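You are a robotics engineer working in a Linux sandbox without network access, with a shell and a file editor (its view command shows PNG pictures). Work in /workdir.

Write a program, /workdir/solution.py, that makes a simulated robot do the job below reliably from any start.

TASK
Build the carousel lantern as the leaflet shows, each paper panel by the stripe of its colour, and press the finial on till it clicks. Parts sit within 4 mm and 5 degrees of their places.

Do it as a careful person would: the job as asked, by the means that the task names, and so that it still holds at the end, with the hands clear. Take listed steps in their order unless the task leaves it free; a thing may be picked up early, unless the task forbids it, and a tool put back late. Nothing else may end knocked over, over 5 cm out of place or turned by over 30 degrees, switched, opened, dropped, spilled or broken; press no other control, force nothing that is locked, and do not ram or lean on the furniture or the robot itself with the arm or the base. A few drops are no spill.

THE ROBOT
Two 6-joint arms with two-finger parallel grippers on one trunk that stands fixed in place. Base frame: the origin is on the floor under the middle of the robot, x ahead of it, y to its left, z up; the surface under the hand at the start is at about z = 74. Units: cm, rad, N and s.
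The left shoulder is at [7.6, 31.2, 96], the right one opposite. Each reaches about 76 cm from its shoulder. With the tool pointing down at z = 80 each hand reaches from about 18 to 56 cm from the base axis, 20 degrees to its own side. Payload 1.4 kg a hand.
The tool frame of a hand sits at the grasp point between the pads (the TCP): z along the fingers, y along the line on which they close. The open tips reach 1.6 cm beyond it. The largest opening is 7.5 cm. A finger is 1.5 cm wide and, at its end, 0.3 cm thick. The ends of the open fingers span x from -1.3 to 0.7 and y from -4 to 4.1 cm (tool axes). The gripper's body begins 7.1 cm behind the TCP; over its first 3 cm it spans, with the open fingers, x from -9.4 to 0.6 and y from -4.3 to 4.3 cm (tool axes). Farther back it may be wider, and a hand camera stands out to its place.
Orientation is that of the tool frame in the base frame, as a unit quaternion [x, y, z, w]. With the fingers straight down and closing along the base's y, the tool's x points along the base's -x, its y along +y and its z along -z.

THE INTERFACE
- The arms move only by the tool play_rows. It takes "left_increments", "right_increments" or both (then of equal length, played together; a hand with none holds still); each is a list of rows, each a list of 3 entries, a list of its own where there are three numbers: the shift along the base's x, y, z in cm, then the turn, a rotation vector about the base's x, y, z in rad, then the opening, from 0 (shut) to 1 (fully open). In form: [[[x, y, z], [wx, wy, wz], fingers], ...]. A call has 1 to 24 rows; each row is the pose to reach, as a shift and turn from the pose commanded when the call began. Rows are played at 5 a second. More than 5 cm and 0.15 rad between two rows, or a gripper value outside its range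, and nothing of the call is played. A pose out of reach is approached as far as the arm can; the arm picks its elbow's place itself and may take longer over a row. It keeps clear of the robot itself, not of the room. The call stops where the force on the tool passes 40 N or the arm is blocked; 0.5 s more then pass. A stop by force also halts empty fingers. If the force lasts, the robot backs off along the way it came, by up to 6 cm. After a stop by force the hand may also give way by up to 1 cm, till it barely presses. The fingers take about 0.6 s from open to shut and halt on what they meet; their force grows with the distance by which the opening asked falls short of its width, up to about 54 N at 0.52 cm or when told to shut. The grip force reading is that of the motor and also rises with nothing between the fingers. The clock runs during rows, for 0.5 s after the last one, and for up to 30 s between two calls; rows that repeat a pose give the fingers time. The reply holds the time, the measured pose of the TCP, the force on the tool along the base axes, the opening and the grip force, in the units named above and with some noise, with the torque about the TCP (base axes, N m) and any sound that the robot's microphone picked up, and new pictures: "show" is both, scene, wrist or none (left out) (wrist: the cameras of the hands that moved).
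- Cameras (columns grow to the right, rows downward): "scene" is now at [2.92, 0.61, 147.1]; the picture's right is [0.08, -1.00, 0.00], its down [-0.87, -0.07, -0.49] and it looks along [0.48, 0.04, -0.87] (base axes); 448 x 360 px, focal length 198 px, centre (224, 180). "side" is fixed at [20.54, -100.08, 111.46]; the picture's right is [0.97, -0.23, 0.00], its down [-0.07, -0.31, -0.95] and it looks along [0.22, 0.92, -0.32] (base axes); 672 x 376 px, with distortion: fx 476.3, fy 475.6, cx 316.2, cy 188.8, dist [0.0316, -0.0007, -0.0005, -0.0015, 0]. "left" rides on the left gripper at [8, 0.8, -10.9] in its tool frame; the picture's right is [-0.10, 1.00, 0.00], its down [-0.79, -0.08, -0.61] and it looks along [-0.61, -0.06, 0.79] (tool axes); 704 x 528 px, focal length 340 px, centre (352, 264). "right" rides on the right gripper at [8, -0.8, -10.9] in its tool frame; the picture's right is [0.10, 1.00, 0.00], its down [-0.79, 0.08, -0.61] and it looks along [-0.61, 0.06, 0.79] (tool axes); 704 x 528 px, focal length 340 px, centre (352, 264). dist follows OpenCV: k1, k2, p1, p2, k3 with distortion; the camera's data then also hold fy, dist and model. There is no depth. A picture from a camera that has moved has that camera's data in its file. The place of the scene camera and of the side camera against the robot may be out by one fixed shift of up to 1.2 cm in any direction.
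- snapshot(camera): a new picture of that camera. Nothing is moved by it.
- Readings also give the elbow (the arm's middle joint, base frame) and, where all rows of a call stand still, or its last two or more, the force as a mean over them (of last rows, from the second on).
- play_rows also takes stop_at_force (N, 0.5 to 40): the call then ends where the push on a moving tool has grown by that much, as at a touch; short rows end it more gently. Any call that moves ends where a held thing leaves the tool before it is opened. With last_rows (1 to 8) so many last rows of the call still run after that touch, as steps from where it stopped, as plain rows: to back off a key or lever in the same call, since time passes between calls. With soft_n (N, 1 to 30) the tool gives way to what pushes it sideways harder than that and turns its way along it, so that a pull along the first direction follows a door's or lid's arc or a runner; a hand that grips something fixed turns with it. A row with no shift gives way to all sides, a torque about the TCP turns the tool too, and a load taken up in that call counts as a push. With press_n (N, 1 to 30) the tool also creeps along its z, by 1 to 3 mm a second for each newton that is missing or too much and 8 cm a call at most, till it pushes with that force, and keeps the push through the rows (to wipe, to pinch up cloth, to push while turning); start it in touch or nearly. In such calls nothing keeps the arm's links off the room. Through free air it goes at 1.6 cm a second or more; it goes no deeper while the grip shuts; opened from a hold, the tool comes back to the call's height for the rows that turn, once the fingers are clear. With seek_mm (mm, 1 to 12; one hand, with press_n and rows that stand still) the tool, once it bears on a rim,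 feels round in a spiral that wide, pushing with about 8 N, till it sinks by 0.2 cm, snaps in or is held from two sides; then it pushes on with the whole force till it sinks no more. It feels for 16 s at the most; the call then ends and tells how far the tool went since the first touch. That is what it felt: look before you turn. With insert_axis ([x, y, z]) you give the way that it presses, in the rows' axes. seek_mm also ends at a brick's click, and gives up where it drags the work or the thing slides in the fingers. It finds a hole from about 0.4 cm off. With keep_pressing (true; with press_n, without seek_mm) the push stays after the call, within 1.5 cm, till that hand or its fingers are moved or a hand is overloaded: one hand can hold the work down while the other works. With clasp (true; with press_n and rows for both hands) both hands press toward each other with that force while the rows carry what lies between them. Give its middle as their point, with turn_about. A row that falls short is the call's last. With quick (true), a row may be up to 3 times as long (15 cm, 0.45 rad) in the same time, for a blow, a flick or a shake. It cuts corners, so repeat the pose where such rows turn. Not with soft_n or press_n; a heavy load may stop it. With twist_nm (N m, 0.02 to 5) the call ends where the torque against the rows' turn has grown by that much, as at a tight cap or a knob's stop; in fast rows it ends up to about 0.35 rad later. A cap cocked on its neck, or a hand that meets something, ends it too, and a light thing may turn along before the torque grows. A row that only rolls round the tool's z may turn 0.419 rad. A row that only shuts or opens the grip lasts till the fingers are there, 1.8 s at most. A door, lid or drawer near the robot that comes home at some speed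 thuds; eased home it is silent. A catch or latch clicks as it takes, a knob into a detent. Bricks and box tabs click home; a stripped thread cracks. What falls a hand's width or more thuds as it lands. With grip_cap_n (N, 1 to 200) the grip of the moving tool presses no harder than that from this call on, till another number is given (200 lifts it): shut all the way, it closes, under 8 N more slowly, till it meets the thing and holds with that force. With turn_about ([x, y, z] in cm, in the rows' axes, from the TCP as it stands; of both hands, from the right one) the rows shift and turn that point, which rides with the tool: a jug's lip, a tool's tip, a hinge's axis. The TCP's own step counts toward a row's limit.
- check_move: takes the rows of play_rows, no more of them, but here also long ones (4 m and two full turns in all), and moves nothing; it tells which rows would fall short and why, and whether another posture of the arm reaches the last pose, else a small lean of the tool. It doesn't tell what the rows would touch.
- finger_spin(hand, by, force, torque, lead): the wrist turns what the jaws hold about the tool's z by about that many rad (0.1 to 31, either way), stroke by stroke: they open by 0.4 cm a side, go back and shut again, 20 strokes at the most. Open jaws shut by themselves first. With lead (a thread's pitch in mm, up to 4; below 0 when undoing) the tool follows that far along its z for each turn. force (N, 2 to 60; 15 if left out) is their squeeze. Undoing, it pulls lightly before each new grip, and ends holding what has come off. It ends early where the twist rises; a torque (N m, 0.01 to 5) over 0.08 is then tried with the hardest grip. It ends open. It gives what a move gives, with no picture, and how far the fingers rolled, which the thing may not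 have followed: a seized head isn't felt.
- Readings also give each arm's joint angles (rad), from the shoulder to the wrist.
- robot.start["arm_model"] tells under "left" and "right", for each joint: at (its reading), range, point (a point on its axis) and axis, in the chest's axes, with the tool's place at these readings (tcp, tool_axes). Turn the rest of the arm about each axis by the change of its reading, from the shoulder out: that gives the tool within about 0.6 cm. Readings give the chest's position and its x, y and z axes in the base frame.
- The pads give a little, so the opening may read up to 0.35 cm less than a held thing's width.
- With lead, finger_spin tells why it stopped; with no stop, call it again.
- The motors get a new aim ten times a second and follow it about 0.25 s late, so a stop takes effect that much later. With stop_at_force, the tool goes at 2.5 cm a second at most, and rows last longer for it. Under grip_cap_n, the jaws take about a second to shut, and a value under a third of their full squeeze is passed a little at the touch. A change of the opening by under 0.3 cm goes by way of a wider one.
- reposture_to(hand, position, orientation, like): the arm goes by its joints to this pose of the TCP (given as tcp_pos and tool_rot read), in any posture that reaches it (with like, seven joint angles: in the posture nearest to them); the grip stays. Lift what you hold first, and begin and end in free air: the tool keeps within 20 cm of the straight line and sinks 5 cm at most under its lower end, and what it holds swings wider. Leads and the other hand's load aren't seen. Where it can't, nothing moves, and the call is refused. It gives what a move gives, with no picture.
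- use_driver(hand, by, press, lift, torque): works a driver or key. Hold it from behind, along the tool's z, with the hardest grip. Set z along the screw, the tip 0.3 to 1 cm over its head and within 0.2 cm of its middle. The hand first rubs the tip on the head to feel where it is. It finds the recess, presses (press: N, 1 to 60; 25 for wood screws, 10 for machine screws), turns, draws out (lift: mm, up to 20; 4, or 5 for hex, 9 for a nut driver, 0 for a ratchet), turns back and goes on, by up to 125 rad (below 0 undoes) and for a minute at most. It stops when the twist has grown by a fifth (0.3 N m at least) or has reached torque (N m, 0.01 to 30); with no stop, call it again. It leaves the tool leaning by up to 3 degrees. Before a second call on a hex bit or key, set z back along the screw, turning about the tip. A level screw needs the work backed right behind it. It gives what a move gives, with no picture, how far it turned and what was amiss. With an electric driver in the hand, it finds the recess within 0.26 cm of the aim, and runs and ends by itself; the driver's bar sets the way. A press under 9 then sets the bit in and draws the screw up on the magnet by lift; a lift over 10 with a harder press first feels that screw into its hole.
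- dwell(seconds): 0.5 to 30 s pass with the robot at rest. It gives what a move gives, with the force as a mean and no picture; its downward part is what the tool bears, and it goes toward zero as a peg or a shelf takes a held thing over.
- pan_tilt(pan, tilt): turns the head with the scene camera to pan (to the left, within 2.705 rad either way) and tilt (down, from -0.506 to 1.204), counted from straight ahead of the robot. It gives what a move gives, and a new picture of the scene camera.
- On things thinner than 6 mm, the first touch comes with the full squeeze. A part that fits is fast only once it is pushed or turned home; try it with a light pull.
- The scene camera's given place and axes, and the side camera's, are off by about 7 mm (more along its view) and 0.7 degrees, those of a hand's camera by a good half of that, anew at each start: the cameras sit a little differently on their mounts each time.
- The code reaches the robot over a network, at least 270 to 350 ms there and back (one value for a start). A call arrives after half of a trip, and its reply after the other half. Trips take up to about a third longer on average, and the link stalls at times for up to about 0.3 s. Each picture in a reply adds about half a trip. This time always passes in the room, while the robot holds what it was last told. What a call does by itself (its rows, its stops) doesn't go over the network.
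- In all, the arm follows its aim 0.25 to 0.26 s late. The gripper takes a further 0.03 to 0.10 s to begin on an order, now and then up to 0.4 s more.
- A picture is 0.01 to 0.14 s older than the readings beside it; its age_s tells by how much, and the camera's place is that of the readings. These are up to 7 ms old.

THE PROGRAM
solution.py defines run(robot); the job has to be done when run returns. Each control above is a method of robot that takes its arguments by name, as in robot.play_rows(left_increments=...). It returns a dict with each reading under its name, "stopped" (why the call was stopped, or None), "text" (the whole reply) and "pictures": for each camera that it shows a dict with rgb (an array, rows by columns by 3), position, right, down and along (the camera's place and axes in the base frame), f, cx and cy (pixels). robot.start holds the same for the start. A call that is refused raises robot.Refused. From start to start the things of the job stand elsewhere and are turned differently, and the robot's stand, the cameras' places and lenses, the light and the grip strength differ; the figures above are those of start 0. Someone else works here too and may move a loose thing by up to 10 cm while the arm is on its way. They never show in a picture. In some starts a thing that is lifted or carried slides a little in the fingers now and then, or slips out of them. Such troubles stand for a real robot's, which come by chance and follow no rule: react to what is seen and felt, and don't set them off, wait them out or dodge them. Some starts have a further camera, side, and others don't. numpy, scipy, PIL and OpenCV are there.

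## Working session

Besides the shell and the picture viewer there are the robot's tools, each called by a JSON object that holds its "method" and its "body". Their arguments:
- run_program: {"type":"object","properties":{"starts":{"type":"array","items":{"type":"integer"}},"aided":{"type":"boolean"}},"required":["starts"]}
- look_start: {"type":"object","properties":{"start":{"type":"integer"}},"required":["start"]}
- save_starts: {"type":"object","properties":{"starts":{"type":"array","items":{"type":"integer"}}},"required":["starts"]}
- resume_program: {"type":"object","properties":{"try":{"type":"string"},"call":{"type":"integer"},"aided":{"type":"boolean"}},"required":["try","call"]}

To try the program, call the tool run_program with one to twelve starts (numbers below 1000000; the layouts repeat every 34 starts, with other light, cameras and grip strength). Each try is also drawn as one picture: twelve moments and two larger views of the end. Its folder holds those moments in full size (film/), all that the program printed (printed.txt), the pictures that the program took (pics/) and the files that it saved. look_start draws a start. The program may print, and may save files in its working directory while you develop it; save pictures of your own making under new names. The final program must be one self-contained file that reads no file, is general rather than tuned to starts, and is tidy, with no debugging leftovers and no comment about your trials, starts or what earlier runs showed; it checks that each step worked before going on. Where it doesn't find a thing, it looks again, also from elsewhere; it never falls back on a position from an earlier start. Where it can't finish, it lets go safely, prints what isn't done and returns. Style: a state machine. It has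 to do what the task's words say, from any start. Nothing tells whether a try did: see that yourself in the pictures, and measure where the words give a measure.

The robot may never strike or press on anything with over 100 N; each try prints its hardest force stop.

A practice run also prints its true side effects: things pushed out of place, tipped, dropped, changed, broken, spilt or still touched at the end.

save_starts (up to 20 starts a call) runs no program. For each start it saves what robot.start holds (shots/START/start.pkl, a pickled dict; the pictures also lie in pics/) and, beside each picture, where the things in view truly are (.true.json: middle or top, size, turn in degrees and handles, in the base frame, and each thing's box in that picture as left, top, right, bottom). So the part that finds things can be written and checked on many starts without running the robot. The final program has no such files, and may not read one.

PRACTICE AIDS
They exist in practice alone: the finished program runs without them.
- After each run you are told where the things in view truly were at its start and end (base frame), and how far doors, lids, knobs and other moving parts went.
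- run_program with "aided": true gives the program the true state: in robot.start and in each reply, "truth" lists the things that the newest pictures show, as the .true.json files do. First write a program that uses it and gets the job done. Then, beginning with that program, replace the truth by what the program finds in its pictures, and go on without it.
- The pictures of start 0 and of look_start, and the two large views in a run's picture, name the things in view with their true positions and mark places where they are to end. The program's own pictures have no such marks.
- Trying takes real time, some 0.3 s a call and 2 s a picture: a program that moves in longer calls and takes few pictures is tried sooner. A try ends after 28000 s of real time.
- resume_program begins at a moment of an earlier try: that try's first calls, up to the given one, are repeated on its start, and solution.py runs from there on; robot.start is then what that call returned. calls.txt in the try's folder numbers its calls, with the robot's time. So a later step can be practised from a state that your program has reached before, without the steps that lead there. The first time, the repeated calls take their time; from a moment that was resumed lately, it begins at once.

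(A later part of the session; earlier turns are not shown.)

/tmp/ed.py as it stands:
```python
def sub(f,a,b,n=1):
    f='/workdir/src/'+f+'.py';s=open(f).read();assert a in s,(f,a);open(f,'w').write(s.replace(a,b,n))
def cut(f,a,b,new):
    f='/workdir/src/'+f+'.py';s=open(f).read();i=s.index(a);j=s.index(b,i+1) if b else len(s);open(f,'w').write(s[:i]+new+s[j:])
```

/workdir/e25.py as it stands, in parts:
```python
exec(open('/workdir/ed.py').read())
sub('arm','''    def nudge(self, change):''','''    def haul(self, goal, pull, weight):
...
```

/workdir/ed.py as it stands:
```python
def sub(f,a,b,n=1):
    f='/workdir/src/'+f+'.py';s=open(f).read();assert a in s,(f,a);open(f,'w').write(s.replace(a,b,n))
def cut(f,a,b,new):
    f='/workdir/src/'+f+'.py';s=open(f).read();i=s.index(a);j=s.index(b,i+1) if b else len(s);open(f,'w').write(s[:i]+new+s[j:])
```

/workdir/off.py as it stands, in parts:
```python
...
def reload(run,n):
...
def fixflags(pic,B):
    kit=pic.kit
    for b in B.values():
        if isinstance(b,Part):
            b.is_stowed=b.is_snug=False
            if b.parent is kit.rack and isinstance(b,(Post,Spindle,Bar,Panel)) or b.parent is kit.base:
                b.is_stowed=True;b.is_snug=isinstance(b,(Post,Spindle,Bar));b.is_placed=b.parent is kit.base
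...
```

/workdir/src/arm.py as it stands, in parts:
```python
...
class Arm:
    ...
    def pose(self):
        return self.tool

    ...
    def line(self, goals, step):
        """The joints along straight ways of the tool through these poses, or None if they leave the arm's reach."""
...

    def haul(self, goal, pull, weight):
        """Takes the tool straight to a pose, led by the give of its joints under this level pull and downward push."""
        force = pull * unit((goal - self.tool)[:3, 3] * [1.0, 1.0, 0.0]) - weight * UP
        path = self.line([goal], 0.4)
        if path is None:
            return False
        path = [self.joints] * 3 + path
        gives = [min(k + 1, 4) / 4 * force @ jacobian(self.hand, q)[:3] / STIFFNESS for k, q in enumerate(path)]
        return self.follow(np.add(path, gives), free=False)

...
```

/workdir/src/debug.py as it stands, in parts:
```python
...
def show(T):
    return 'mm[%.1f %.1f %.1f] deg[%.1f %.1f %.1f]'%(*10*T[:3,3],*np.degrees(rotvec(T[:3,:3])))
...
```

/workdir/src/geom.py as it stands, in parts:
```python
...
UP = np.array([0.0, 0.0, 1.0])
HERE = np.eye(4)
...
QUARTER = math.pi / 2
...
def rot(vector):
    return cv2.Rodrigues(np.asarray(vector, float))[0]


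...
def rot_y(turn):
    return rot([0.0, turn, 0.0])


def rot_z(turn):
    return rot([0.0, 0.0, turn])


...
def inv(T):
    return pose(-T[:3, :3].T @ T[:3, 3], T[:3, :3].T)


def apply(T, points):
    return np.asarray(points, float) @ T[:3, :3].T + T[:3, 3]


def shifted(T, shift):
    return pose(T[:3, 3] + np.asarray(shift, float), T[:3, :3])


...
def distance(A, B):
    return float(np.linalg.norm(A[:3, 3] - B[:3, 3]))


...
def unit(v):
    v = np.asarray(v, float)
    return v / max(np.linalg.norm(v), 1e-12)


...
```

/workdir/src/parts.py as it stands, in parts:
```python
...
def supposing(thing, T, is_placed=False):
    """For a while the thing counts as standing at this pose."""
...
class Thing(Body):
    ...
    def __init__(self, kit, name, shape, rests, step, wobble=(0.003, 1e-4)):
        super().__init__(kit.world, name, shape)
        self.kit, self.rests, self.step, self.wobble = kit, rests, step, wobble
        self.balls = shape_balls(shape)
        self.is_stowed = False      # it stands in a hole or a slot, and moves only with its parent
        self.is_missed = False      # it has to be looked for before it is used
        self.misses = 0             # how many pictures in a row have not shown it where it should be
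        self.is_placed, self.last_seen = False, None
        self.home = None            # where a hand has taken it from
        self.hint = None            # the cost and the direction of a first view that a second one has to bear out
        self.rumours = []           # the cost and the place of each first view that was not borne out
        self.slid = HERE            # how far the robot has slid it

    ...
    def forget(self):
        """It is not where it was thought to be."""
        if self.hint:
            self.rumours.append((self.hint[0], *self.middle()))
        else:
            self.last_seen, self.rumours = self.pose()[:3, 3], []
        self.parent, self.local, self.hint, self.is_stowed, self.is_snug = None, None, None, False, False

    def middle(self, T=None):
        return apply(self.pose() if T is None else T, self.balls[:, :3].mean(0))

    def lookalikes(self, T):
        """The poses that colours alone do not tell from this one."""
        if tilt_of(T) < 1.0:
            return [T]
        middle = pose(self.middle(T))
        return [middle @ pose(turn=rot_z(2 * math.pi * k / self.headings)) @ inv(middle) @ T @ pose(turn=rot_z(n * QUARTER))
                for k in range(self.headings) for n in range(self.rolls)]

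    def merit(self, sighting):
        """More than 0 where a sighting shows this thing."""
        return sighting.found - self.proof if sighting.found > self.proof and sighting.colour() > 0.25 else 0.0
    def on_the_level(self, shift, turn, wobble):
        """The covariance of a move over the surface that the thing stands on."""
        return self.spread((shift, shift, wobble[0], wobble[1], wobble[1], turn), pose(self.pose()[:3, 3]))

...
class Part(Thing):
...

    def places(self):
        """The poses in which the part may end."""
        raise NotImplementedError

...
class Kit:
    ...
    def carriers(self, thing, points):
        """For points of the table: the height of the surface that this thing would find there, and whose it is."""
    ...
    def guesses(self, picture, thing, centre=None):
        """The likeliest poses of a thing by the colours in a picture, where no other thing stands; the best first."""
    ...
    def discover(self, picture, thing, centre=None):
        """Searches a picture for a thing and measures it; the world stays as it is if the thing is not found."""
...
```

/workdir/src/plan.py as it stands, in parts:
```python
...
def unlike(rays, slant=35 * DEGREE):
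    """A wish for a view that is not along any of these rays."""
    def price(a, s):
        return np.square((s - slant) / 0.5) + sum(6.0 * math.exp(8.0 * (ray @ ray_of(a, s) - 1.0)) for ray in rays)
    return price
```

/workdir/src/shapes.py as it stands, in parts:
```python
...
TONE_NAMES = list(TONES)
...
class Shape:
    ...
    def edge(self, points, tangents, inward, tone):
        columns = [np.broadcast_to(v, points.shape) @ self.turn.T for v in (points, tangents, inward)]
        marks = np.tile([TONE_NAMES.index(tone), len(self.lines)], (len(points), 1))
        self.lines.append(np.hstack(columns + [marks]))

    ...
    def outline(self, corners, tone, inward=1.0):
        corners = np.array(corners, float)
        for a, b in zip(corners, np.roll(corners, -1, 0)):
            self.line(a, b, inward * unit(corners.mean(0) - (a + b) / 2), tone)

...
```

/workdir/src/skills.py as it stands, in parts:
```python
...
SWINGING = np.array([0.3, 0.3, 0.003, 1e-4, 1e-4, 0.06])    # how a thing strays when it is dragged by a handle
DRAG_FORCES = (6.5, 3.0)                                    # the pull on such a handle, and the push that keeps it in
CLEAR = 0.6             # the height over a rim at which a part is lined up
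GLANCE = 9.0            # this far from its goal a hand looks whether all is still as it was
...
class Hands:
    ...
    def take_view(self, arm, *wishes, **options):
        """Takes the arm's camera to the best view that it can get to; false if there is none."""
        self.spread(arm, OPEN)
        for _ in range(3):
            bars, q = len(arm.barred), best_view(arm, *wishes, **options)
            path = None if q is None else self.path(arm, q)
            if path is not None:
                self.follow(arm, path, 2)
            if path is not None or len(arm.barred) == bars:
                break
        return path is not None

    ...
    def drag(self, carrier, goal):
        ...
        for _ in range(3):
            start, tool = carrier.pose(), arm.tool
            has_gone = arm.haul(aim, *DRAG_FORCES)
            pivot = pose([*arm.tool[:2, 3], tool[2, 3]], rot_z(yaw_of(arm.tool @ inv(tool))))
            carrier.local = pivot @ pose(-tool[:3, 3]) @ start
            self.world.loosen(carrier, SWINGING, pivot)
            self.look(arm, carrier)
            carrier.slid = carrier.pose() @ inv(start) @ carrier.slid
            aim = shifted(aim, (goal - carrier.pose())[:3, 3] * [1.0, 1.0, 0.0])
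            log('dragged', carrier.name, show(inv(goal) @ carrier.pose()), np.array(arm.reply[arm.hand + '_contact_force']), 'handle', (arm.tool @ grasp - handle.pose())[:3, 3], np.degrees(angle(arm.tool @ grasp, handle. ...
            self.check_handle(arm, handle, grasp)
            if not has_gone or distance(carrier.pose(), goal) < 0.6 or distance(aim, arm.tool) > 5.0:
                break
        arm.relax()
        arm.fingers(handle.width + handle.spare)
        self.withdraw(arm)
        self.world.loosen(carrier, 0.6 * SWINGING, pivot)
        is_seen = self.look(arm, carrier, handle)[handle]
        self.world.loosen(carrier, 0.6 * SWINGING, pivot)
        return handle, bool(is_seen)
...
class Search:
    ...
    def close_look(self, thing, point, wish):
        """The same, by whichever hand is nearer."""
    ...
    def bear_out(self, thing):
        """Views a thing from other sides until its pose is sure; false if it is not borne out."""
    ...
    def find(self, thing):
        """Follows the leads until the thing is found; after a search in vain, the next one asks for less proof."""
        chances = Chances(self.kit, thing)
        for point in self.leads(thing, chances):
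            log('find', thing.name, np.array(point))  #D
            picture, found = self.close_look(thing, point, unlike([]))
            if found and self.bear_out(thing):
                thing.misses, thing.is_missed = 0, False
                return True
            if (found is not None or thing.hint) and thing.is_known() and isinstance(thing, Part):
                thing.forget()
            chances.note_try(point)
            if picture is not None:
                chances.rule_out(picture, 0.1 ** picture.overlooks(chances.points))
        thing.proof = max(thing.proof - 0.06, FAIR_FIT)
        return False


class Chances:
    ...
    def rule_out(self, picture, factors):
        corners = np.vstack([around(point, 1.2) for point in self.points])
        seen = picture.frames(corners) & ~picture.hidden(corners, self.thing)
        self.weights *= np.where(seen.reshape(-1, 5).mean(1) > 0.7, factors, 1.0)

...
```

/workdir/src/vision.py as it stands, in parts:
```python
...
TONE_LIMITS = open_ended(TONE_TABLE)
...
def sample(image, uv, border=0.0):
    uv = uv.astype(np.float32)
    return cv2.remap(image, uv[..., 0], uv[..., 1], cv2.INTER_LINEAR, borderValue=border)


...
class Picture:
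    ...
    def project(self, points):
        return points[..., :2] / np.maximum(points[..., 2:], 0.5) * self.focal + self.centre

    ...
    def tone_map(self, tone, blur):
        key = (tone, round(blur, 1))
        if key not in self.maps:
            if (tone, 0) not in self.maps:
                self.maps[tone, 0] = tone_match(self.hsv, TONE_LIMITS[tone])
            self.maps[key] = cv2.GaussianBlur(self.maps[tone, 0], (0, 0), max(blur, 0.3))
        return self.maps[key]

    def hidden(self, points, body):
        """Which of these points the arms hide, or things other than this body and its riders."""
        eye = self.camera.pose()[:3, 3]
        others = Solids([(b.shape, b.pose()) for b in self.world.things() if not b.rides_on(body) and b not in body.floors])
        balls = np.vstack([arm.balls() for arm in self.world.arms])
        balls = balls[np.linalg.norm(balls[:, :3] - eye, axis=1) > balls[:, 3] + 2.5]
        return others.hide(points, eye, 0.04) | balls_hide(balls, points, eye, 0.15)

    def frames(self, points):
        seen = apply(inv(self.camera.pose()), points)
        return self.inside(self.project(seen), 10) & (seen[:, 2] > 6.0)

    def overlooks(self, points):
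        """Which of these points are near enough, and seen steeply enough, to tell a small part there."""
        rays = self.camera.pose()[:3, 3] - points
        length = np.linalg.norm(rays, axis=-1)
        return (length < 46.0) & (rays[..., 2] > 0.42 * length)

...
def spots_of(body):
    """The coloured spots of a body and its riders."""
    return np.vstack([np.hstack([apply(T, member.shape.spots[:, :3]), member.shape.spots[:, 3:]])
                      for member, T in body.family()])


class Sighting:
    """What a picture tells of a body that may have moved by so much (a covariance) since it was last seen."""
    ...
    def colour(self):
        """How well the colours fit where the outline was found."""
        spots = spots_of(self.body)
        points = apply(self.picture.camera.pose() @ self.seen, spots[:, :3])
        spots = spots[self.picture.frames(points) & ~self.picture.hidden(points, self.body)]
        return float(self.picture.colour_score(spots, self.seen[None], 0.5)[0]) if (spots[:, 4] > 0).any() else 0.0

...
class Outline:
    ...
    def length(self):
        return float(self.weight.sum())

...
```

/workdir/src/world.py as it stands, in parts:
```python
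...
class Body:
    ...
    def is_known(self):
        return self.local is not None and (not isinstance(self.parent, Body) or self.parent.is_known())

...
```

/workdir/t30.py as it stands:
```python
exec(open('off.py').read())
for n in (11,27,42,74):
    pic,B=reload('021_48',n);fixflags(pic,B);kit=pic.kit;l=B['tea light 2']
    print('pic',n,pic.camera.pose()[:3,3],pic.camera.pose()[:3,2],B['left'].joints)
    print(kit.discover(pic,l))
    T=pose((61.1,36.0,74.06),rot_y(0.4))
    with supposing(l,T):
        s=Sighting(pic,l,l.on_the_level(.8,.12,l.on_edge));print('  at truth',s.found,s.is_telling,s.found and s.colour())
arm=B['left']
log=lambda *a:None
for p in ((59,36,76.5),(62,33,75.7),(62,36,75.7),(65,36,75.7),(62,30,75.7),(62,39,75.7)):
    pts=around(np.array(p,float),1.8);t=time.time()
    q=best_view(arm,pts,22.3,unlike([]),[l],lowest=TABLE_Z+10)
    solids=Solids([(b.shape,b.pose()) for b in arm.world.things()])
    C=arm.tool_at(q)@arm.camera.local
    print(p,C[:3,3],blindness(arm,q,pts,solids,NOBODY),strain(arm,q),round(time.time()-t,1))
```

```bash
cd /workdir && export OMP_NUM_THREADS=1 OPENBLAS_NUM_THREADS=1 && grep -n "def light_shape" -A12 src/shapes.py; grep -n "TONES = " -A22 src/shapes.py; cat > t31.py <<'E'
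exec(open('off.py').read())
ims=[]
for run,n in (('021_48',11),('021_48',27),('021_48',42),('021_48',74)):
    pic,B=reload(run,n);fixflags(pic,B);kit=pic.kit;l=B['tea light 2']
    T=pose((61.1,36.0,74.06),rot_y(0.4))
    with supposing(l,T):
        s=Sighting(pic,l,l.on_the_level(.8,.12,l.on_edge));sp=spots_of(l)
        uv=pic.project(apply(s.seen,sp[:,:3]));hid=pic.hidden(apply(pic.camera.pose()@s.seen,sp[:,:3]),l)
        print(n,show(pic.camera.pose()@s.seen),s.outline.length(),s.outline.share)
        if n==11: print(np.column_stack([sp,sample(pic.hsv,uv[None])[0],[sample(pic.tone_map(int(t),.5),u[None,None])[0,0] for t,u in zip(sp[:,3],uv)],hid]))
    c=uv.mean(0).astype(int);im=(np.clip(pic.rgb,0,1)*255).astype(np.uint8)[c[1]-50:c[1]+50,c[0]-50:c[0]+50,::-1];im=cv2.resize(im,None,fx=3,fy=3)
    for u,w in zip(uv,sp[:,4]): cv2.circle(im,tuple(((u-c+50.5)*3).astype(int).tolist()),2,(0,255,0) if w>0 else (0,0,255),-1)
    ims.append(im)
cv2.imwrite('/tmp/o.png',np.hstack(ims))
E
python t31.py
```

```text
244:def light_shape():
245-    s = Shape()
246-    s.turned([(0, 0.08), (1.78, 0.08), (1.78, 1.77)], "any")
247-    s.ring(1.8, 1.77, "paper")
248-    for tone in ("white", "paper"):
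249-        s.halo(0.5, 1.77, tone, count=4)
250-        s.halo(1.3, 1.77, tone, count=8)
251-        s.halo(3.2, 1.0, tone, -1.0, 12)
252-    return s.done()
253-
254-
255-def carousel_shape():
256-    """The origin is where it bears on the spindle, level with the ring's upper rim."""
6:TONES = {
7-    "any": (0, 360, 0.0, 1.0, 0.0, 1.0),
8-    "lacquer": (3, 16, 0.33, 1.0, 0.10, 0.70),
9-    "red": (358, 13, 0.45, 1.0, 0.52, 1.0),
10-    "green": (132, 28, 0.33, 1.0, 0.20, 1.0),
11-    "blue": (222, 18, 0.42, 1.0, 0.25, 1.0),
12-    "yellow": (49, 9, 0.58, 1.0, 0.55, 1.0),
13-    "gold": (45, 11, 0.62, 1.0, 0.18, 1.0),
14-    "dull gold": (43, 15, 0.45, 1.0, 0.1, 1.0),
15-    "brass": (45, 9, 0.53, 1.0, 0.4, 1.0),
16-    "sheen": (4, 18, 0.08, 1.0, 0.10, 0.95),
17-    "bamboo": (41, 14, 0.16, 0.72, 0.25, 1.0),
18-    "white": (0, 360, 0.0, 0.14, 0.88, 1.0),
19-    "paper": (0, 360, 0.0, 0.16, 0.58, 1.0),
20-    "slate": (150, 72, 0.0, 0.33, 0.15, 0.62),
21-}
22-TONE_NAMES = list(TONES)
23-TONE_TABLE = np.array(list(TONES.values()), np.float32)
24-EDGE_STEP, FINE_STEP = 0.22, 0.14
25-
26-
27-class Shape:
28-    """Solids that block and hide, edges to measure, and coloured spots to search by."""
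11 mm[606.7 363.0 740.2] deg[-2.7 21.9 -0.4] 65.11958743797393 0.5907668657544857
[[  0.5     0.      1.77   11.      1.     44.026   0.174   0.965   0.159   0.   ]
 [  0.      0.5     1.77   11.      1.     44.496   0.173   0.965   0.169   0.   ]
 [ -0.5     0.      1.77   11.      1.     43.924   0.179   0.956   0.119   0.   ]
 [ -0.     -0.5     1.77   11.      1.     42.505   0.179   0.955   0.107   0.   ]
 [  1.3     0.      1.77   11.      1.     42.725   0.057   0.478   0.      1.   ]
 [  0.919   0.919   1.77   11.      1.     43.599   0.176   0.972   0.139   0.   ]
 [  0.      1.3     1.77   11.      1.     43.461   0.173   0.968   0.165   0.   ]
 [ -0.919   0.919   1.77   11.      1.     43.053   0.178   0.949   0.12    0.   ]
 [ -1.3     0.      1.77   11.      1.     44.099   0.177   0.959   0.133   0.   ]
 [ -0.919  -0.919   1.77   11.      1.     43.667   0.176   0.958   0.14    0.   ]
 [ -0.     -1.3     1.77   11.      1.     42.534   0.175   0.952   0.15    0.   ]
 [  0.919  -0.919   1.77   11.      1.     35.778   0.076   0.461   0.      1.   ]
 [  3.2     0.      1.     11.     -1.    103.736   0.08    0.355   0.      1.   ]
 [  2.771   1.6     1.     11.     -1.    106.807   0.075   0.351   0.      1.   ]
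 [  1.6     2.771   1.     11.     -1.    102.704   0.07    0.31    0.      0.   ]
 [  0.      3.2     1.     11.     -1.     86.099   0.099   0.161   0.      0.   ]
 [ -1.6     2.771   1.     11.     -1.     32.511   0.534   0.363   0.      0.   ]
 [ -2.771   1.6     1.     11.     -1.     31.19    0.506   0.316   0.      0.   ]
 [ -3.2     0.      1.     11.     -1.     31.113   0.466   0.326   0.      0.   ]
 [ -2.771  -1.6     1.     11.     -1.     29.208   0.441   0.364   0.      0.   ]
 [ -1.6    -2.771   1.     11.     -1.     31.14    0.473   0.446   0.      0.   ]
 [ -0.     -3.2     1.     11.     -1.    123.025   0.063   0.295   0.      0.   ]
 [  1.6    -2.771   1.     11.     -1.     42.444   0.034   0.447   0.      1.   ]
 [  2.771  -1.6     1.     11.     -1.     60.186   0.054   0.257   0.      1.   ]
 [  0.5     0.      1.77   12.      1.     44.026   0.174   0.965   0.359   0.   ]
 [  0.      0.5     1.77   12.      1.     44.496   0.173   0.965   0.369   0.   ]
 [ -0.5     0.      1.77   12.      1.     43.924   0.179   0.956   0.319   0.   ]
 [ -0.     -0.5     1.77   12.      1.     42.505   0.179   0.955   0.307   0.   ]
 [  1.3     0.      1.77   12.      1.     42.725   0.057   0.478   0.002   1.   ]
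 [  0.919   0.919   1.77   12.      1.     43.599   0.176   0.972   0.339   0.   ]
 [  0.      1.3     1.77   12.      1.     43.461   0.173   0.968   0.365   0.   ]
 [ -0.919   0.919   1.77   12.      1.     43.053   0.178   0.949   0.32    0.   ]
 [ -1.3     0.      1.77   12.      1.     44.099   0.177   0.959   0.333   0.   ]
 [ -0.919  -0.919   1.77   12.      1.     43.667   0.176   0.958   0.34    0.   ]
 [ -0.     -1.3     1.77   12.      1.     42.534   0.175   0.952   0.35    0.   ]
 [  0.919  -0.919   1.77   12.      1.     35.778   0.076   0.461   0.      1.   ]
 [  3.2     0.      1.     12.     -1.    103.736   0.08    0.355   0.      1.   ]
 [  2.771   1.6     1.     12.     -1.    106.807   0.075   0.351   0.      1.   ]
 [  1.6     2.771   1.     12.     -1.    102.704   0.07    0.31    0.      0.   ]
 [  0.      3.2     1.     12.     -1.     86.099   0.099   0.161   0.      0.   ]
 [ -1.6     2.771   1.     12.     -1.     32.511   0.534   0.363   0.      0.   ]
 [ -2.771   1.6     1.     12.     -1.     31.19    0.506   0.316   0.      0.   ]
 [ -3.2     0.      1.     12.     -1.     31.113   0.466   0.326   0.      0.   ]
 [ -2.771  -1.6     1.     12.     -1.     29.208   0.441   0.364   0.      0.   ]
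 [ -1.6    -2.771   1.     12.     -1.     31.14    0.473   0.446   0.      0.   ]
 [ -0.     -3.2     1.     12.     -1.    123.025   0.063   0.295   0.      0.   ]
 [  1.6    -2.771   1.     12.     -1.     42.444   0.034   0.447   0.      1.   ]
 [  2.771  -1.6     1.     12.     -1.     60.186   0.054   0.257   0.      1.   ]]
27 mm[606.7 360.5 740.9] deg[1.2 24.8 0.3] 54.13808845800884 0.48015124287563793
42 mm[607.2 361.2 741.8] deg[3.4 25.0 0.2] 69.48354315669626 0.6385489443033235
74 mm[606.1 362.1 741.6] deg[3.8 25.3 4.7] 89.05886493206683 0.7110855768981701
```

View /tmp/o.png

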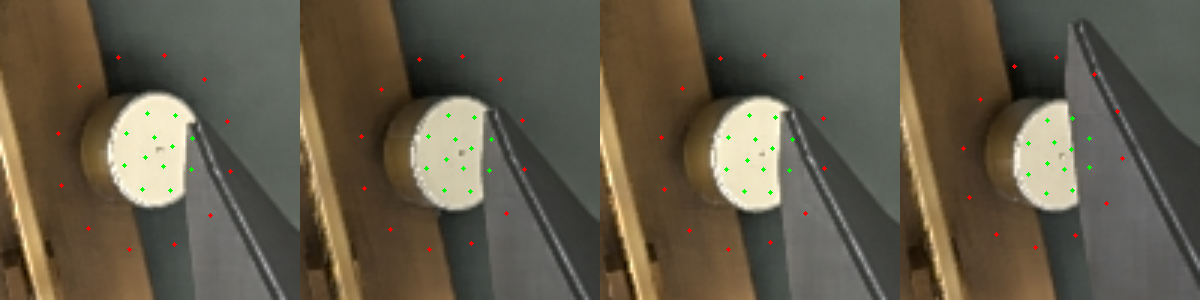

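```bash
cd /workdir && export OMP_NUM_THREADS=1 OPENBLAS_NUM_THREADS=1 && cat > t32.py <<'E'
exec(open('off.py').read())
log=lambda *a:None
part=int(sys.argv[1]);rows=[]
runs=sorted(glob.glob('runs/017_*')+glob.glob('runs/019_*')+glob.glob('runs/020_*'))[part::2]
for run in runs:
    L=open(run+'/log.txt').read().split('\n');last=None;ns=[]
    for l in L:
        w=l.split()
        if len(w)>2 and w[1]=='PIC': last=int(w[2]);cam=w[3]
        if len(w)>3 and w[1] in('see','FOUND') and w[2]=='tea' and cam!='scene': ns.append((last,'tea light '+w[4]))
    ns=ns[:3]+ns[3::6][:5];out=[]
    for n,name in ns:
        try: pic,B=reload(run,n)
        except Exception as e: continue
        l=B[name]
        if not l.is_known() or isinstance(l.parent,Arm): continue
        sp=l.shape.spots[:12];P=apply(l.pose(),sp[:,:3]);ok=pic.frames(P)&~pic.hidden(P,l)
        if ok.sum()<8: continue
        h=np.median(sample(pic.hsv,pic.project(apply(inv(pic.camera.pose()),P[ok]))[None])[0],0);out.append(h)
    print(run[5:],' '.join('%.0f/%.2f/%.2f'%tuple(h) for h in out),flush=True)
E
(python t32.py 0 > /tmp/a.txt & python t32.py 1 > /tmp/b.txt; wait); cat /tmp/a.txt /tmp/b.txt; grep -n '"white"\|"paper"' src/*.py
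```

```text
017_start34 75/0.02/0.94 72/0.03/1.00 68/0.02/0.93 82/0.04/0.99 39/0.04/0.97
017_start40 242/0.02/0.96 64/0.06/0.95 42/0.07/0.90
017_start44 20/0.03/0.93 18/0.00/1.00 47/0.12/0.77
017_start49 50/0.00/1.00 180/0.02/1.00 180/0.03/1.00 66/0.08/0.70
017_start53 217/0.01/0.93 229/0.02/0.93 347/0.02/0.87
017_start58 174/0.03/0.91 101/0.02/0.98 197/0.07/0.95
019_start36 48/0.00/1.00 43/0.04/1.00 58/0.06/1.00
019_start38 224/0.12/0.94 214/0.00/0.94 32/0.40/0.31 60/0.01/1.00
019_start43 60/0.00/1.00 54/0.00/1.00 60/0.01/1.00
019_start47 47/0.00/1.00 156/0.04/0.78
019_start51 19/0.04/0.95 131/0.06/0.38 59/0.00/1.00 49/0.00/1.00 62/0.06/1.00
019_start74 206/0.02/0.96 57/0.07/0.91 64/0.06/0.76
020_start110 147/0.05/0.75 220/0.03/0.95
020_start122 201/0.03/0.98 39/0.00/0.99 180/0.02/1.00 129/0.02/0.96
020_start126 96/0.06/0.64 45/0.08/0.82 46/0.06/0.99
020_start129 193/0.04/0.77
020_start131 176/0.01/0.97 276/0.02/0.80 259/0.02/0.76
020_start133 316/0.03/0.92 63/0.00/1.00 200/0.01/0.98 198/0.03/0.93 310/0.02/1.00
017_start35 53/0.00/1.00 25/0.00/1.00 16/0.00/1.00
017_start41 39/0.08/0.95 56/0.08/0.98 65/0.03/0.96
017_start48 27/0.02/1.00 19/0.00/1.00 281/0.01/0.95
017_start52 85/0.02/0.96 220/0.03/0.94 60/0.01/1.00
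017_start56 49/0.09/0.95 44/0.13/0.89 207/0.07/0.96
017_start59 88/0.00/1.00 197/0.03/1.00 4/0.00/1.00 100/0.03/0.99
019_start37 43/0.01/0.94 252/0.02/0.91 213/0.04/1.00
019_start39 110/0.01/0.96 46/0.10/0.97 226/0.05/0.99
019_start46 101/0.10/1.00 92/0.10/1.00 109/0.06/1.00
019_start50 194/0.05/1.00 192/0.05/1.00 221/0.01/0.96
019_start55 3/0.00/1.00 46/0.15/0.85 57/0.10/0.62 326/0.01/0.99
019_start93 180/0.00/1.00 186/0.03/1.00 32/0.00/1.00 49/0.05/0.94
020_start113 48/0.02/1.00 181/0.02/0.94 60/0.01/1.00
020_start125 8/0.00/1.00 57/0.00/1.00
020_start128 157/0.01/0.99 28/0.00/1.00 165/0.02/0.98
020_start130 43/0.05/1.00 32/0.05/1.00 32/0.04/1.00 50/0.12/0.53 60/0.01/1.00
020_start132 151/0.00/1.00 41/0.00/1.00 34/0.00/1.00 58/0.10/0.60 3/0.00/1.00
020_start134 31/0.46/0.34 180/0.02/1.00 206/0.01/0.94
src/shapes.py:18:    "white": (0, 360, 0.0, 0.14, 0.88, 1.0),
src/shapes.py:19:    "paper": (0, 360, 0.0, 0.16, 0.58, 1.0),
src/shapes.py:247:    s.ring(1.8, 1.77, "paper")
src/shapes.py:248:    for tone in ("white", "paper"):
src/shapes.py:322:    s.outline([(0, -21, 0), (0, 21, 0), (0, 21, 31), (0, -21, 31)], "paper")
src/shapes.py:324:        s.patch([0], np.linspace(-19, 19, 12), [inset, 31 - inset], "paper", weight)
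src/shapes.py:325:        s.patch([0], [inset - 21, 21 - inset], np.linspace(2, 29, 9), "paper", weight)
```

```bash
cd /workdir && export OMP_NUM_THREADS=1 OPENBLAS_NUM_THREADS=1 && cat > t33.py <<'E'
exec(open('off.py').read())
log=lambda *a:None
part=int(sys.argv[1]);W=TONE_NAMES.index('white');keep=TONE_LIMITS.copy()
runs=sorted(glob.glob('runs/017_*')+glob.glob('runs/019_*')+glob.glob('runs/020_*'))[part::2]
jobs=[]
for run in runs:
    L=open(run+'/log.txt').read().split('\n');last=None;ns=[]
    for l in L:
        w=l.split()
        if len(w)>2 and w[1]=='PIC': last=int(w[2]);cam=w[3]
        if len(w)>3 and w[1]=='see' and w[2]=='tea' and cam!='scene': ns.append((last,'tea light '+w[4]))
    seen=set()
    for n,name in ns:
        if sum(s[1]==name for s in seen)<2: seen.add((n,name));jobs.append((run,n,name))
tot=np.zeros((3,3),int)
for run,n,name in jobs:
    res=[]
    for v,(smax,vmin) in enumerate(((.14,.88),(.22,.86),(.26,.86))):
        try: pic,B=reload(run,n)
        except Exception: break
        l=B[name];fixflags(pic,B)
        if not l.is_known() or isinstance(l.parent,Arm) or l.is_stowed or not pic.overlooks(l.middle()): break
        TONE_LIMITS[W,3]=smax;TONE_LIMITS[W,4]=vmin
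        M=l.middle();l.forget();g=pic.kit.guesses(pic,l)
        rank=[k for k,T in enumerate(g) if np.linalg.norm(l.middle(T)-M)<2]
        r=0 if rank and rank[0]==0 else 1 if rank else 2;tot[v,r]+=1;res.append((r,len(g)))
    if res and any(r[0] for r in res): print(run,n,name,res,flush=True)
print(tot)
E
(timeout 500 python t33.py 0 > /tmp/a.txt & timeout 500 python t33.py 1 > /tmp/b.txt; wait); cat /tmp/a.txt /tmp/b.txt
```

```text
runs/017_start44 12 tea light 1 [(1, 4), (1, 4), (1, 4)]
runs/017_start44 35 tea light 2 [(2, 1), (2, 1), (2, 1)]
runs/017_start58 6 tea light 2 [(2, 3), (2, 3), (2, 3)]
runs/019_start51 5 tea light 1 [(2, 1), (2, 1), (2, 1)]
runs/020_start110 11 tea light 1 [(1, 4), (1, 4), (1, 4)]
runs/020_start122 9 tea light 2 [(1, 3), (1, 3), (1, 3)]
runs/020_start126 6 tea light 1 [(2, 4), (2, 4), (2, 4)]
runs/020_start129 6 tea light 1 [(2, 4), (2, 4), (2, 4)]
[[40  3  5]
 [40  3  5]
 [40  3  5]]
runs/017_start35 5 tea light 1 [(2, 4), (2, 4), (2, 4)]
runs/017_start59 7 tea light 1 [(2, 0), (2, 1), (2, 1)]
runs/019_start93 7 tea light 1 [(2, 0), (2, 0), (2, 0)]
runs/020_start125 4 tea light 1 [(2, 2), (2, 2), (2, 2)]
runs/020_start132 37 tea light 2 [(2, 2), (1, 3), (1, 3)]
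[[47  0  5]
 [47  1  4]
 [47  1  4]]
```

```bash
cd /workdir && export OMP_NUM_THREADS=1 OPENBLAS_NUM_THREADS=1 && cat > e26.py <<'E'
exec(open('/workdir/ed.py').read())
sub('shapes','"white": (0, 360, 0.0, 0.14, 0.88, 1.0)','"wax": (0, 360, 0.0, 0.24, 0.86, 1.0)')
sub('shapes','for tone in ("white", "paper")','for tone in ("wax", "paper")')
sub('parts','''        self.slid = HERE  ''','''        self.vain_looks = []        # the place and the direction of each view that has not shown it
        self.slid = HERE  ''')
sub('skills','''            picture, found = self.close_look(thing, point, unlike([]))
            if found and self.bear_out(thing):
                thing.misses, thing.is_missed = 0, False
''','''            rays = [ray for place, ray in thing.vain_looks if np.linalg.norm(place - point) < 4.0]
            picture, found = self.close_look(thing, point, unlike(rays[-3:]))
            if found and self.bear_out(thing):
                thing.misses, thing.is_missed, thing.vain_looks = 0, False, []
''')
sub('skills','''                chances.rule_out(picture, 0.1 ** picture.overlooks(chances.points))
''','''                chances.rule_out(picture, 0.1 ** picture.overlooks(chances.points))
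                thing.vain_looks.append((point, unit(point - picture.camera.pose()[:3, 3])))
''')
cut('arm','''    def haul(self''','''        path = self.line([goal], 0.4)''','''    def haul(self, goal, force):
        """Takes the tool straight to a pose while it exerts about this force, led by the give of the joints."""
''')
sub('skills','''DRAG_FORCES = (6.5, 3.0)                                    # the pull on such a handle, and the push that keeps it in
''','''PULLS, WEIGHT = {"base": 6.5, "rack": 5.0}, 3.0             # the forces on such a handle: along, and down to keep it in
''')
sub('skills','''        for _ in range(3):
            start, tool = carrier.pose(), arm.tool
            has_gone = arm.haul(aim, *DRAG_FORCES)
''','''        ahead = unit((goal - carrier.pose())[:3, 3] * [1.0, 1.0, 0.0])
        for _ in range(3):
            start, tool = carrier.pose(), arm.tool
            has_gone = arm.haul(aim, PULLS[carrier.name] * ahead - WEIGHT * UP)
''')
sub('skills','''            aim = shifted(aim, (goal - carrier.pose())[:3, 3] * [1.0, 1.0, 0.0])
''','''            short = ahead @ (goal - carrier.pose())[:3, 3]
            aim = shifted(aim, short * ahead)
''')
sub('skills','''if not has_gone or distance(carrier.pose(), goal) < 0.6 or distance''','''if not has_gone or short < 0.6 or distance''')
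E
python e26.py && grep -n '"white"' src/*.py; python t30.py 2>&1 | grep -v guess | head -24; sed -n '/def drag/,/# ---- putting/p' src/skills.py; sed -n '/def haul/,/def nudge/p' src/arm.py
```

```text
pic 11 [ 57.368  42.405 108.312] [-0.114 -0.218 -0.969] [-0.014  0.825  0.935  1.295  0.402 -1.815]
   0       try [61.  36.2 74. ] 0.00 0.76 0.00
   0     FOUND tea light 2 0.76 -0.00 False mm[611.5 364.1 740.1] deg[1.4 8.7 -0.0]
True
  at truth 0.9931604226005065 False 0.6676226511597634
pic 27 [ 57.255  42.39  108.563] [-0.109 -0.214 -0.971] [-0.009  0.812  0.954  1.285  0.406 -1.82 ]
False
  at truth 0.9693587605722521 True 0.24993752911686898
pic 42 [ 57.495  42.433 108.359] [-0.116 -0.214 -0.97 ] [-0.007  0.825  0.941  1.29   0.403 -1.824]
False
  at truth 0.9959623808013143 False 0.6787350252270699
pic 74 [ 57.398  45.415 108.597] [-0.105 -0.212 -0.972] [ 0.055  0.816  0.953  1.253  0.399 -1.887]
   0       try [61.  36.2 74. ] 0.00 0.81 0.05
   0     FOUND tea light 2 0.81 -0.05 False mm[613.6 361.3 739.9] deg[6.5 4.9 -0.0]
True
  at truth 0.9935682358613079 False 0.4253865573555231
(59, 36, 76.5) [ 57.42   42.429 108.461] 0.0 0.2462473294538934 2.2
(62, 33, 75.7) [47.107 24.599 96.708] 2.4 0.0 0.7
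(62, 36, 75.7) [49.788 24.031 96.708] 4.8 0.13136967532100421 0.8
(65, 36, 75.7) [46.39   4.109 92.243] 0.0 0.10640537859881083 0.9
(62, 30, 75.7) [ 41.452  30.171 101.097] 0.0 0.0 0.5
(62, 39, 75.7) [ 53.786  24.863 104.027] 0.0 0.1757732241039692 5.7
    def drag(self, carrier, goal):
        """Slides the rack or the base over the table, by something that sits in it; small parts are laid aside first.

        Gives that handle, and whether it was seen in its place afterwards.
        """
        for part in in_the_way(carrier, goal):
            _, arm, hold, _ = picks(part)[0]
            self.take(arm, part, hold)
            self.set_down(arm, carrier.all_balls(goal))
        cost, *way = best_handle(carrier, goal)
        if cost == math.inf:
            raise Trouble("there is nothing to slide the %s by" % carrier.name)
        arm, handle, hold = way
        self.make_room(arm, goal @ handle.local @ hold)
        self.grip(arm, handle, hold)
        carrier.is_missed = True
        aim, grasp = goal @ inv(carrier.pose()) @ arm.tool, inv(arm.tool) @ handle.pose()
        ahead = unit((goal - carrier.pose())[:3, 3] * [1.0, 1.0, 0.0])
        for _ in range(3):
            start, tool = carrier.pose(), arm.tool
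            has_gone = arm.haul(aim, PULLS[carrier.name] * ahead - WEIGHT * UP)
            pivot = pose([*arm.tool[:2, 3], tool[2, 3]], rot_z(yaw_of(arm.tool @ inv(tool))))
            carrier.local = pivot @ pose(-tool[:3, 3]) @ start
            self.world.loosen(carrier, SWINGING, pivot)
            self.look(arm, carrier)
            carrier.slid = carrier.pose() @ inv(start) @ carrier.slid
            short = ahead @ (goal - carrier.pose())[:3, 3]
            aim = shifted(aim, short * ahead)
            log('dragged', carrier.name, show(inv(goal) @ carrier.pose()), np.array(arm.reply[arm.hand + '_contact_force']), 'handle', (arm.tool @ grasp - handle.pose())[:3, 3], np.degrees(angle(arm.tool @ grasp, handle.pose())))  #D
            self.check_handle(arm, handle, grasp)
            if not has_gone or short < 0.6 or distance(aim, arm.tool) > 5.0:
                break
        arm.relax()
        arm.fingers(handle.width + handle.spare)
        self.withdraw(arm)
        self.world.loosen(carrier, 0.6 * SWINGING, pivot)
        is_seen = self.look(arm, carrier, handle)[handle]
        self.world.loosen(carrier, 0.6 * SWINGING, pivot)
        return handle, bool(is_seen)

    def check_handle(self, arm, handle, grasp):
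        """A handle that has come out of its hole counts as a held part from now on."""
        if handle.fits_snugly and distance(arm.tool @ grasp, handle.pose()) > 2.2:
            handle.home, handle.is_placed, handle.is_stowed = handle.pose(), False, False
            self.world.put(handle, grasp, 3 * SLIDE, arm)
            arm.held = handle
            raise Trouble("the %s has come out of its hole" % handle.name)

    # ---- putting
    def haul(self, goal, force):
        """Takes the tool straight to a pose while it exerts about this force, led by the give of the joints."""
        path = self.line([goal], 0.4)
        if path is None:
            return False
        path = [self.joints] * 3 + path
        gives = [min(k + 1, 4) / 4 * force @ jacobian(self.hand, q)[:3] / STIFFNESS for k, q in enumerate(path)]
        return self.follow(np.add(path, gives), free=False)

    def nudge(self, change):
```

```bash
cd /workdir && export OMP_NUM_THREADS=1 OPENBLAS_NUM_THREADS=1 && cat > e27.py <<'E'
exec(open('/workdir/ed.py').read())
sub('parts','''    def places(self):
        wells =''','''    def lookalikes(self, T):
        """At the edge of a board it may also lean on that edge."""
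        ring = np.array([1.8 * rot_z(k * QUARTER / 3)[0] for k in range(12)])
        heights = self.kit.carriers(self, T[:3, 3] + ring)[0]
        uphill = unit((heights - heights.mean()) @ ring)
        leaning = pose([*(T[:3, 3] + 0.6 * uphill)[:2], heights.min() + 0.6], rot(0.36 * np.cross(uphill, UP)))
        return [T, leaning] if np.ptp(heights) > 0.1 else [T]

    def places(self):
        wells =''')
E
python e27.py && python t30.py 2>&1 | grep -v guess | head -22; grep -h "FOUND tea" runs/0{16,17,19,20,21}_*/log.txt /dev/null -H | awk '{s=$0; sub(/.*deg\[/,"",s); split(s,a," "); if (a[1]*a[1]+a[2]*a[2]>40) print}' | cut -c1-140
```

```text
pic 11 [ 57.368  42.405 108.312] [-0.114 -0.218 -0.969] [-0.014  0.825  0.935  1.295  0.402 -1.815]
   0       try [61.  36.2 74. ] 0.00 0.76 0.00
   0     FOUND tea light 2 0.76 -0.00 False mm[611.5 364.1 740.1] deg[1.4 8.7 -0.0]
True
  at truth 0.8991107089008719 True 0.669744236767292
pic 27 [ 57.255  42.39  108.563] [-0.109 -0.214 -0.971] [-0.009  0.812  0.954  1.285  0.406 -1.82 ]
False
  at truth 1.0 False 0.24860433414578437
pic 42 [ 57.495  42.433 108.359] [-0.116 -0.214 -0.97 ] [-0.007  0.825  0.941  1.29   0.403 -1.824]
   0       try [60.4 36.2 74.6] 20.63 1.00 0.24
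   0     FOUND tea light 2 1.00 -0.22 False mm[606.9 361.9 745.6] deg[2.5 23.7 0.2]
True
  at truth 0.9938700919526863 False 0.6785850487649441
pic 74 [ 57.398  45.415 108.597] [-0.105 -0.212 -0.972] [ 0.055  0.816  0.953  1.253  0.399 -1.887]
False
  at truth 0.9323168803661711 True 0.432255357503891
(59, 36, 76.5) [ 57.42   42.429 108.461] 2.4 0.2343390123040126 6.7
(62, 33, 75.7) [47.107 24.599 96.708] 2.4 0.0 1.1
(62, 36, 75.7) [49.788 24.031 96.708] 2.4 0.11889294672974406 1.1
(65, 36, 75.7) [50.107 27.599 96.708] 2.4 0.4457380335180493 1.1
(62, 30, 75.7) [45.44  25.74  96.708] 2.4 0.0 1.2
(62, 39, 75.7) [ 53.786  24.862 104.027] 0.0 0.1669448232271901 4.2
runs/016_start28/log.txt:  96     FOUND tea light 2 0.99 -0.23 False mm[337.6 272.5 744.5] deg[-4.2 -27.5 -0.2]
runs/016_start28/log.txt: 103     FOUND tea light 2 0.95 -0.19 True mm[333.8 278.0 742.3] deg[-0.5 -25.2 -0.1]
runs/016_start45/log.txt:  79     FOUND tea light 1 0.94 -0.18 False mm[285.4 152.1 743.0] deg[-0.9 -21.4 -0.1]
runs/016_start45/log.txt:  90     FOUND tea light 1 0.93 -0.17 True mm[287.9 153.6 744.0] deg[0.3 -20.6 0.3]
runs/017_start34/log.txt: 376     FOUND tea light 2 1.00 -0.24 False mm[558.1 201.3 742.5] deg[-1.8 15.7 0.2]
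runs/017_start34/log.txt: 384     FOUND tea light 2 0.87 -0.11 True mm[560.2 204.7 741.1] deg[0.7 15.0 -0.3]
runs/017_start48/log.txt: 277     FOUND tea light 2 0.98 -0.22 False mm[610.5 362.5 740.6] deg[3.5 25.6 0.0]
runs/017_start48/log.txt: 292     FOUND tea light 2 0.92 -0.16 True mm[612.0 358.7 740.6] deg[1.7 22.7 0.0]
runs/017_start53/log.txt:  77     FOUND tea light 1 0.98 -0.22 False mm[341.6 162.0 746.4] deg[-7.9 -6.8 -0.1]
runs/017_start53/log.txt:  82     FOUND tea light 1 0.96 -0.20 False mm[346.6 164.3 742.2] deg[1.1 -16.4 -0.0]
runs/017_start53/log.txt:  96     FOUND tea light 1 0.92 -0.16 True mm[349.2 160.4 742.8] deg[2.4 -18.7 -0.6]
runs/020_start113/log.txt:  68     FOUND tea light 1 0.96 -0.20 False mm[287.3 161.8 741.5] deg[-0.8 -20.6 5.0]
runs/020_start113/log.txt:  79     FOUND tea light 1 0.98 -0.22 True mm[289.7 165.0 743.8] deg[0.1 -20.4 -2.1]
runs/020_start128/log.txt:  31     FOUND tea light 2 0.77 -0.01 False mm[644.2 130.9 754.3] deg[-5.1 24.6 0.0]
runs/020_start130/log.txt: 203     FOUND tea light 2 0.95 -0.19 False mm[342.8 278.2 742.8] deg[-0.2 -25.5 -1.8]
runs/020_start130/log.txt: 210     FOUND tea light 2 0.98 -0.22 True mm[346.1 273.7 744.7] deg[-3.6 -27.5 -0.2]
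runs/021_start130/log.txt: 102     FOUND tea light 2 0.99 -0.23 False mm[344.6 273.3 745.1] deg[-1.3 -27.2 0.1]
runs/021_start130/log.txt: 110     FOUND tea light 2 0.86 -0.10 True mm[341.6 278.9 741.0] deg[0.3 -24.8 0.1]
```

```bash
cd /workdir && export OMP_NUM_THREADS=1 OPENBLAS_NUM_THREADS=1 && cat > t31.py <<'E'
exec(open('off.py').read())
for run,n in (('021_48',11),('021_48',27),('021_48',42),('021_48',74),('021_48',57),('021_48',89+1),('017_48',28),('017_48',10),('017_48',29)):
    pic,B=reload(run,n);fixflags(pic,B);kit=pic.kit;l=B['tea light 2']
    T=pose((60.7,36.2,74.5),rot_y(0.4))
    with supposing(l,T):
        s=Sighting(pic,l,l.on_the_level(.8,.12,l.on_edge));sp=spots_of(l)[:12]
        if s.seen is None: print(n,'none');continue
        uv=pic.project(apply(s.seen,sp[:,:3]));hid=pic.hidden(apply(pic.camera.pose()@s.seen,sp[:,:3]),l)
        print(run,n,s.found,s.colour(),hid.sum(),np.median(sample(pic.hsv,uv[None])[0][~hid],0))
    if l.is_known(): l.forget()
    print([kit.discover(pic,l) and (l.forget() or 1) for k in range(3)])
E
python t31.py | grep -v "try\|FOUND" | cut -c1-150
```

```text
021_48 11 1.0 0.6672348022460938 2 [43.695  0.177  0.959]
   0     guess tea light 2 [(0.54, 61.0, 36.0), (0.39, 82.0, 19.0), (0.3, 42.0, 51.0), (0.3, 28.0, 39.0)]
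   0     guess tea light 2 [(0.54, 61.0, 36.0), (0.39, 82.0, 19.0), (0.3, 47.0, 49.0), (0.3, 42.0, 51.0)]
   0     guess tea light 2 [(0.54, 61.0, 36.0), (0.38, 82.0, 19.0), (0.31, 47.0, 49.0), (0.31, 29.0, 39.0)]
[1, 1, False]
27 none
42 none
74 none
57 none
90 none
017_48 28 0.9388181032424359 0.40697116901477176 0 [47.67   0.13   0.763]
   0     guess tea light 2 [(0.36, 62.0, 36.0), (0.27, 34.0, 29.0)]
   0     guess tea light 2 [(0.38, 62.0, 36.0), (0.28, 35.0, 29.0)]
   0     guess tea light 2 [(0.39, 62.0, 36.0), (0.29, 35.0, 29.0)]
[1, 1, 1]
10 none
017_48 29 0.9846624762464786 0.2991705518060523 0 [44.565  0.156  0.816]
   0     guess tea light 2 [(0.31, 62.0, 36.0)]
   0     guess tea light 2 [(0.32, 62.0, 36.0)]
   0     guess tea light 2 [(0.32, 62.0, 36.0)]
[1, 1, 1]
```

```bash
cd /workdir && export OMP_NUM_THREADS=1 OPENBLAS_NUM_THREADS=1 && cat > e28.py <<'E'
exec(open('/workdir/ed.py').read())
sub('shapes','''    "paper": (0''','''    "dull wax": (0, 360, 0.0, 0.22, 0.6, 1.0),
    "paper": (0''')
sub('shapes','for tone in ("wax", "paper")','for tone in ("wax", "dull wax")')
sub('shapes','s.ring(1.8, 1.77, "paper")','s.ring(1.8, 1.77, "dull wax")')
E
python e28.py; sed -i "s/TONE_NAMES.index('white')/TONE_NAMES.index('dull wax')/; s/((.14,.88),(.22,.86),(.26,.86))/((.16,.58),(.22,.6),(.25,.6))/" t33.py
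(timeout 500 python t33.py 0 > /tmp/a.txt & timeout 500 python t33.py 1 > /tmp/b.txt; wait); cat /tmp/a.txt /tmp/b.txt; python t31.py | grep -v "try\|FOUND" | cut -c1-150
```

```text
runs/017_start44 12 tea light 1 [(1, 4), (1, 4), (1, 4)]
runs/017_start44 35 tea light 2 [(2, 1), (2, 1), (2, 1)]
runs/017_start58 6 tea light 2 [(2, 3), (2, 3), (2, 3)]
runs/019_start51 5 tea light 1 [(2, 1), (2, 1), (2, 1)]
runs/020_start110 11 tea light 1 [(1, 4), (1, 4), (1, 4)]
runs/020_start122 9 tea light 2 [(1, 3), (1, 2), (1, 2)]
runs/020_start126 6 tea light 1 [(2, 4), (2, 4), (2, 4)]
runs/020_start129 6 tea light 1 [(2, 4), (2, 4), (2, 4)]
[[40  3  5]
 [40  3  5]
 [40  3  5]]
runs/017_start35 5 tea light 1 [(2, 4), (2, 4), (2, 4)]
runs/017_start59 7 tea light 1 [(2, 1), (2, 0), (2, 0)]
runs/019_start93 7 tea light 1 [(2, 0), (2, 0), (2, 0)]
runs/020_start125 4 tea light 1 [(2, 2), (2, 2), (2, 3)]
runs/020_start132 37 tea light 2 [(1, 3), (1, 4), (1, 4)]
[[47  1  4]
 [47  1  4]
 [47  1  4]]
021_48 11 0.8969691131528519 0.9684437066316605 2 [43.691  0.177  0.959]
   0     guess tea light 2 [(0.74, 61.0, 36.0), (0.38, 82.0, 19.0), (0.29, 28.0, 38.0)]
   0     guess tea light 2 [(0.74, 61.0, 36.0), (0.38, 82.0, 19.0), (0.29, 28.0, 38.0)]
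   0     guess tea light 2 [(0.74, 61.0, 36.0), (0.38, 82.0, 19.0), (0.29, 29.0, 39.0)]
[False, 1, 1]
27 none
42 none
74 none
57 none
90 none
017_48 28 0.985090343382797 0.49999986837307614 0 [47.658  0.13   0.763]
   0     guess tea light 2 [(0.43, 62.0, 36.0), (0.26, 35.0, 29.0)]
   0     guess tea light 2 [(0.46, 62.0, 36.0), (0.27, 35.0, 29.0)]
   0     guess tea light 2 [(0.46, 62.0, 36.0), (0.27, 35.0, 29.0)]
[1, 1, 1]
10 none
017_48 29 0.9828348045167588 0.5341955262382877 0 [44.548  0.156  0.816]
   0     guess tea light 2 [(0.49, 62.0, 36.0)]
   0     guess tea light 2 [(0.49, 62.0, 36.0), (0.28, 27.0, 20.0)]
   0     guess tea light 2 [(0.49, 62.0, 36.0), (0.27, 27.0, 20.0)]
[1, 1, 1]
```

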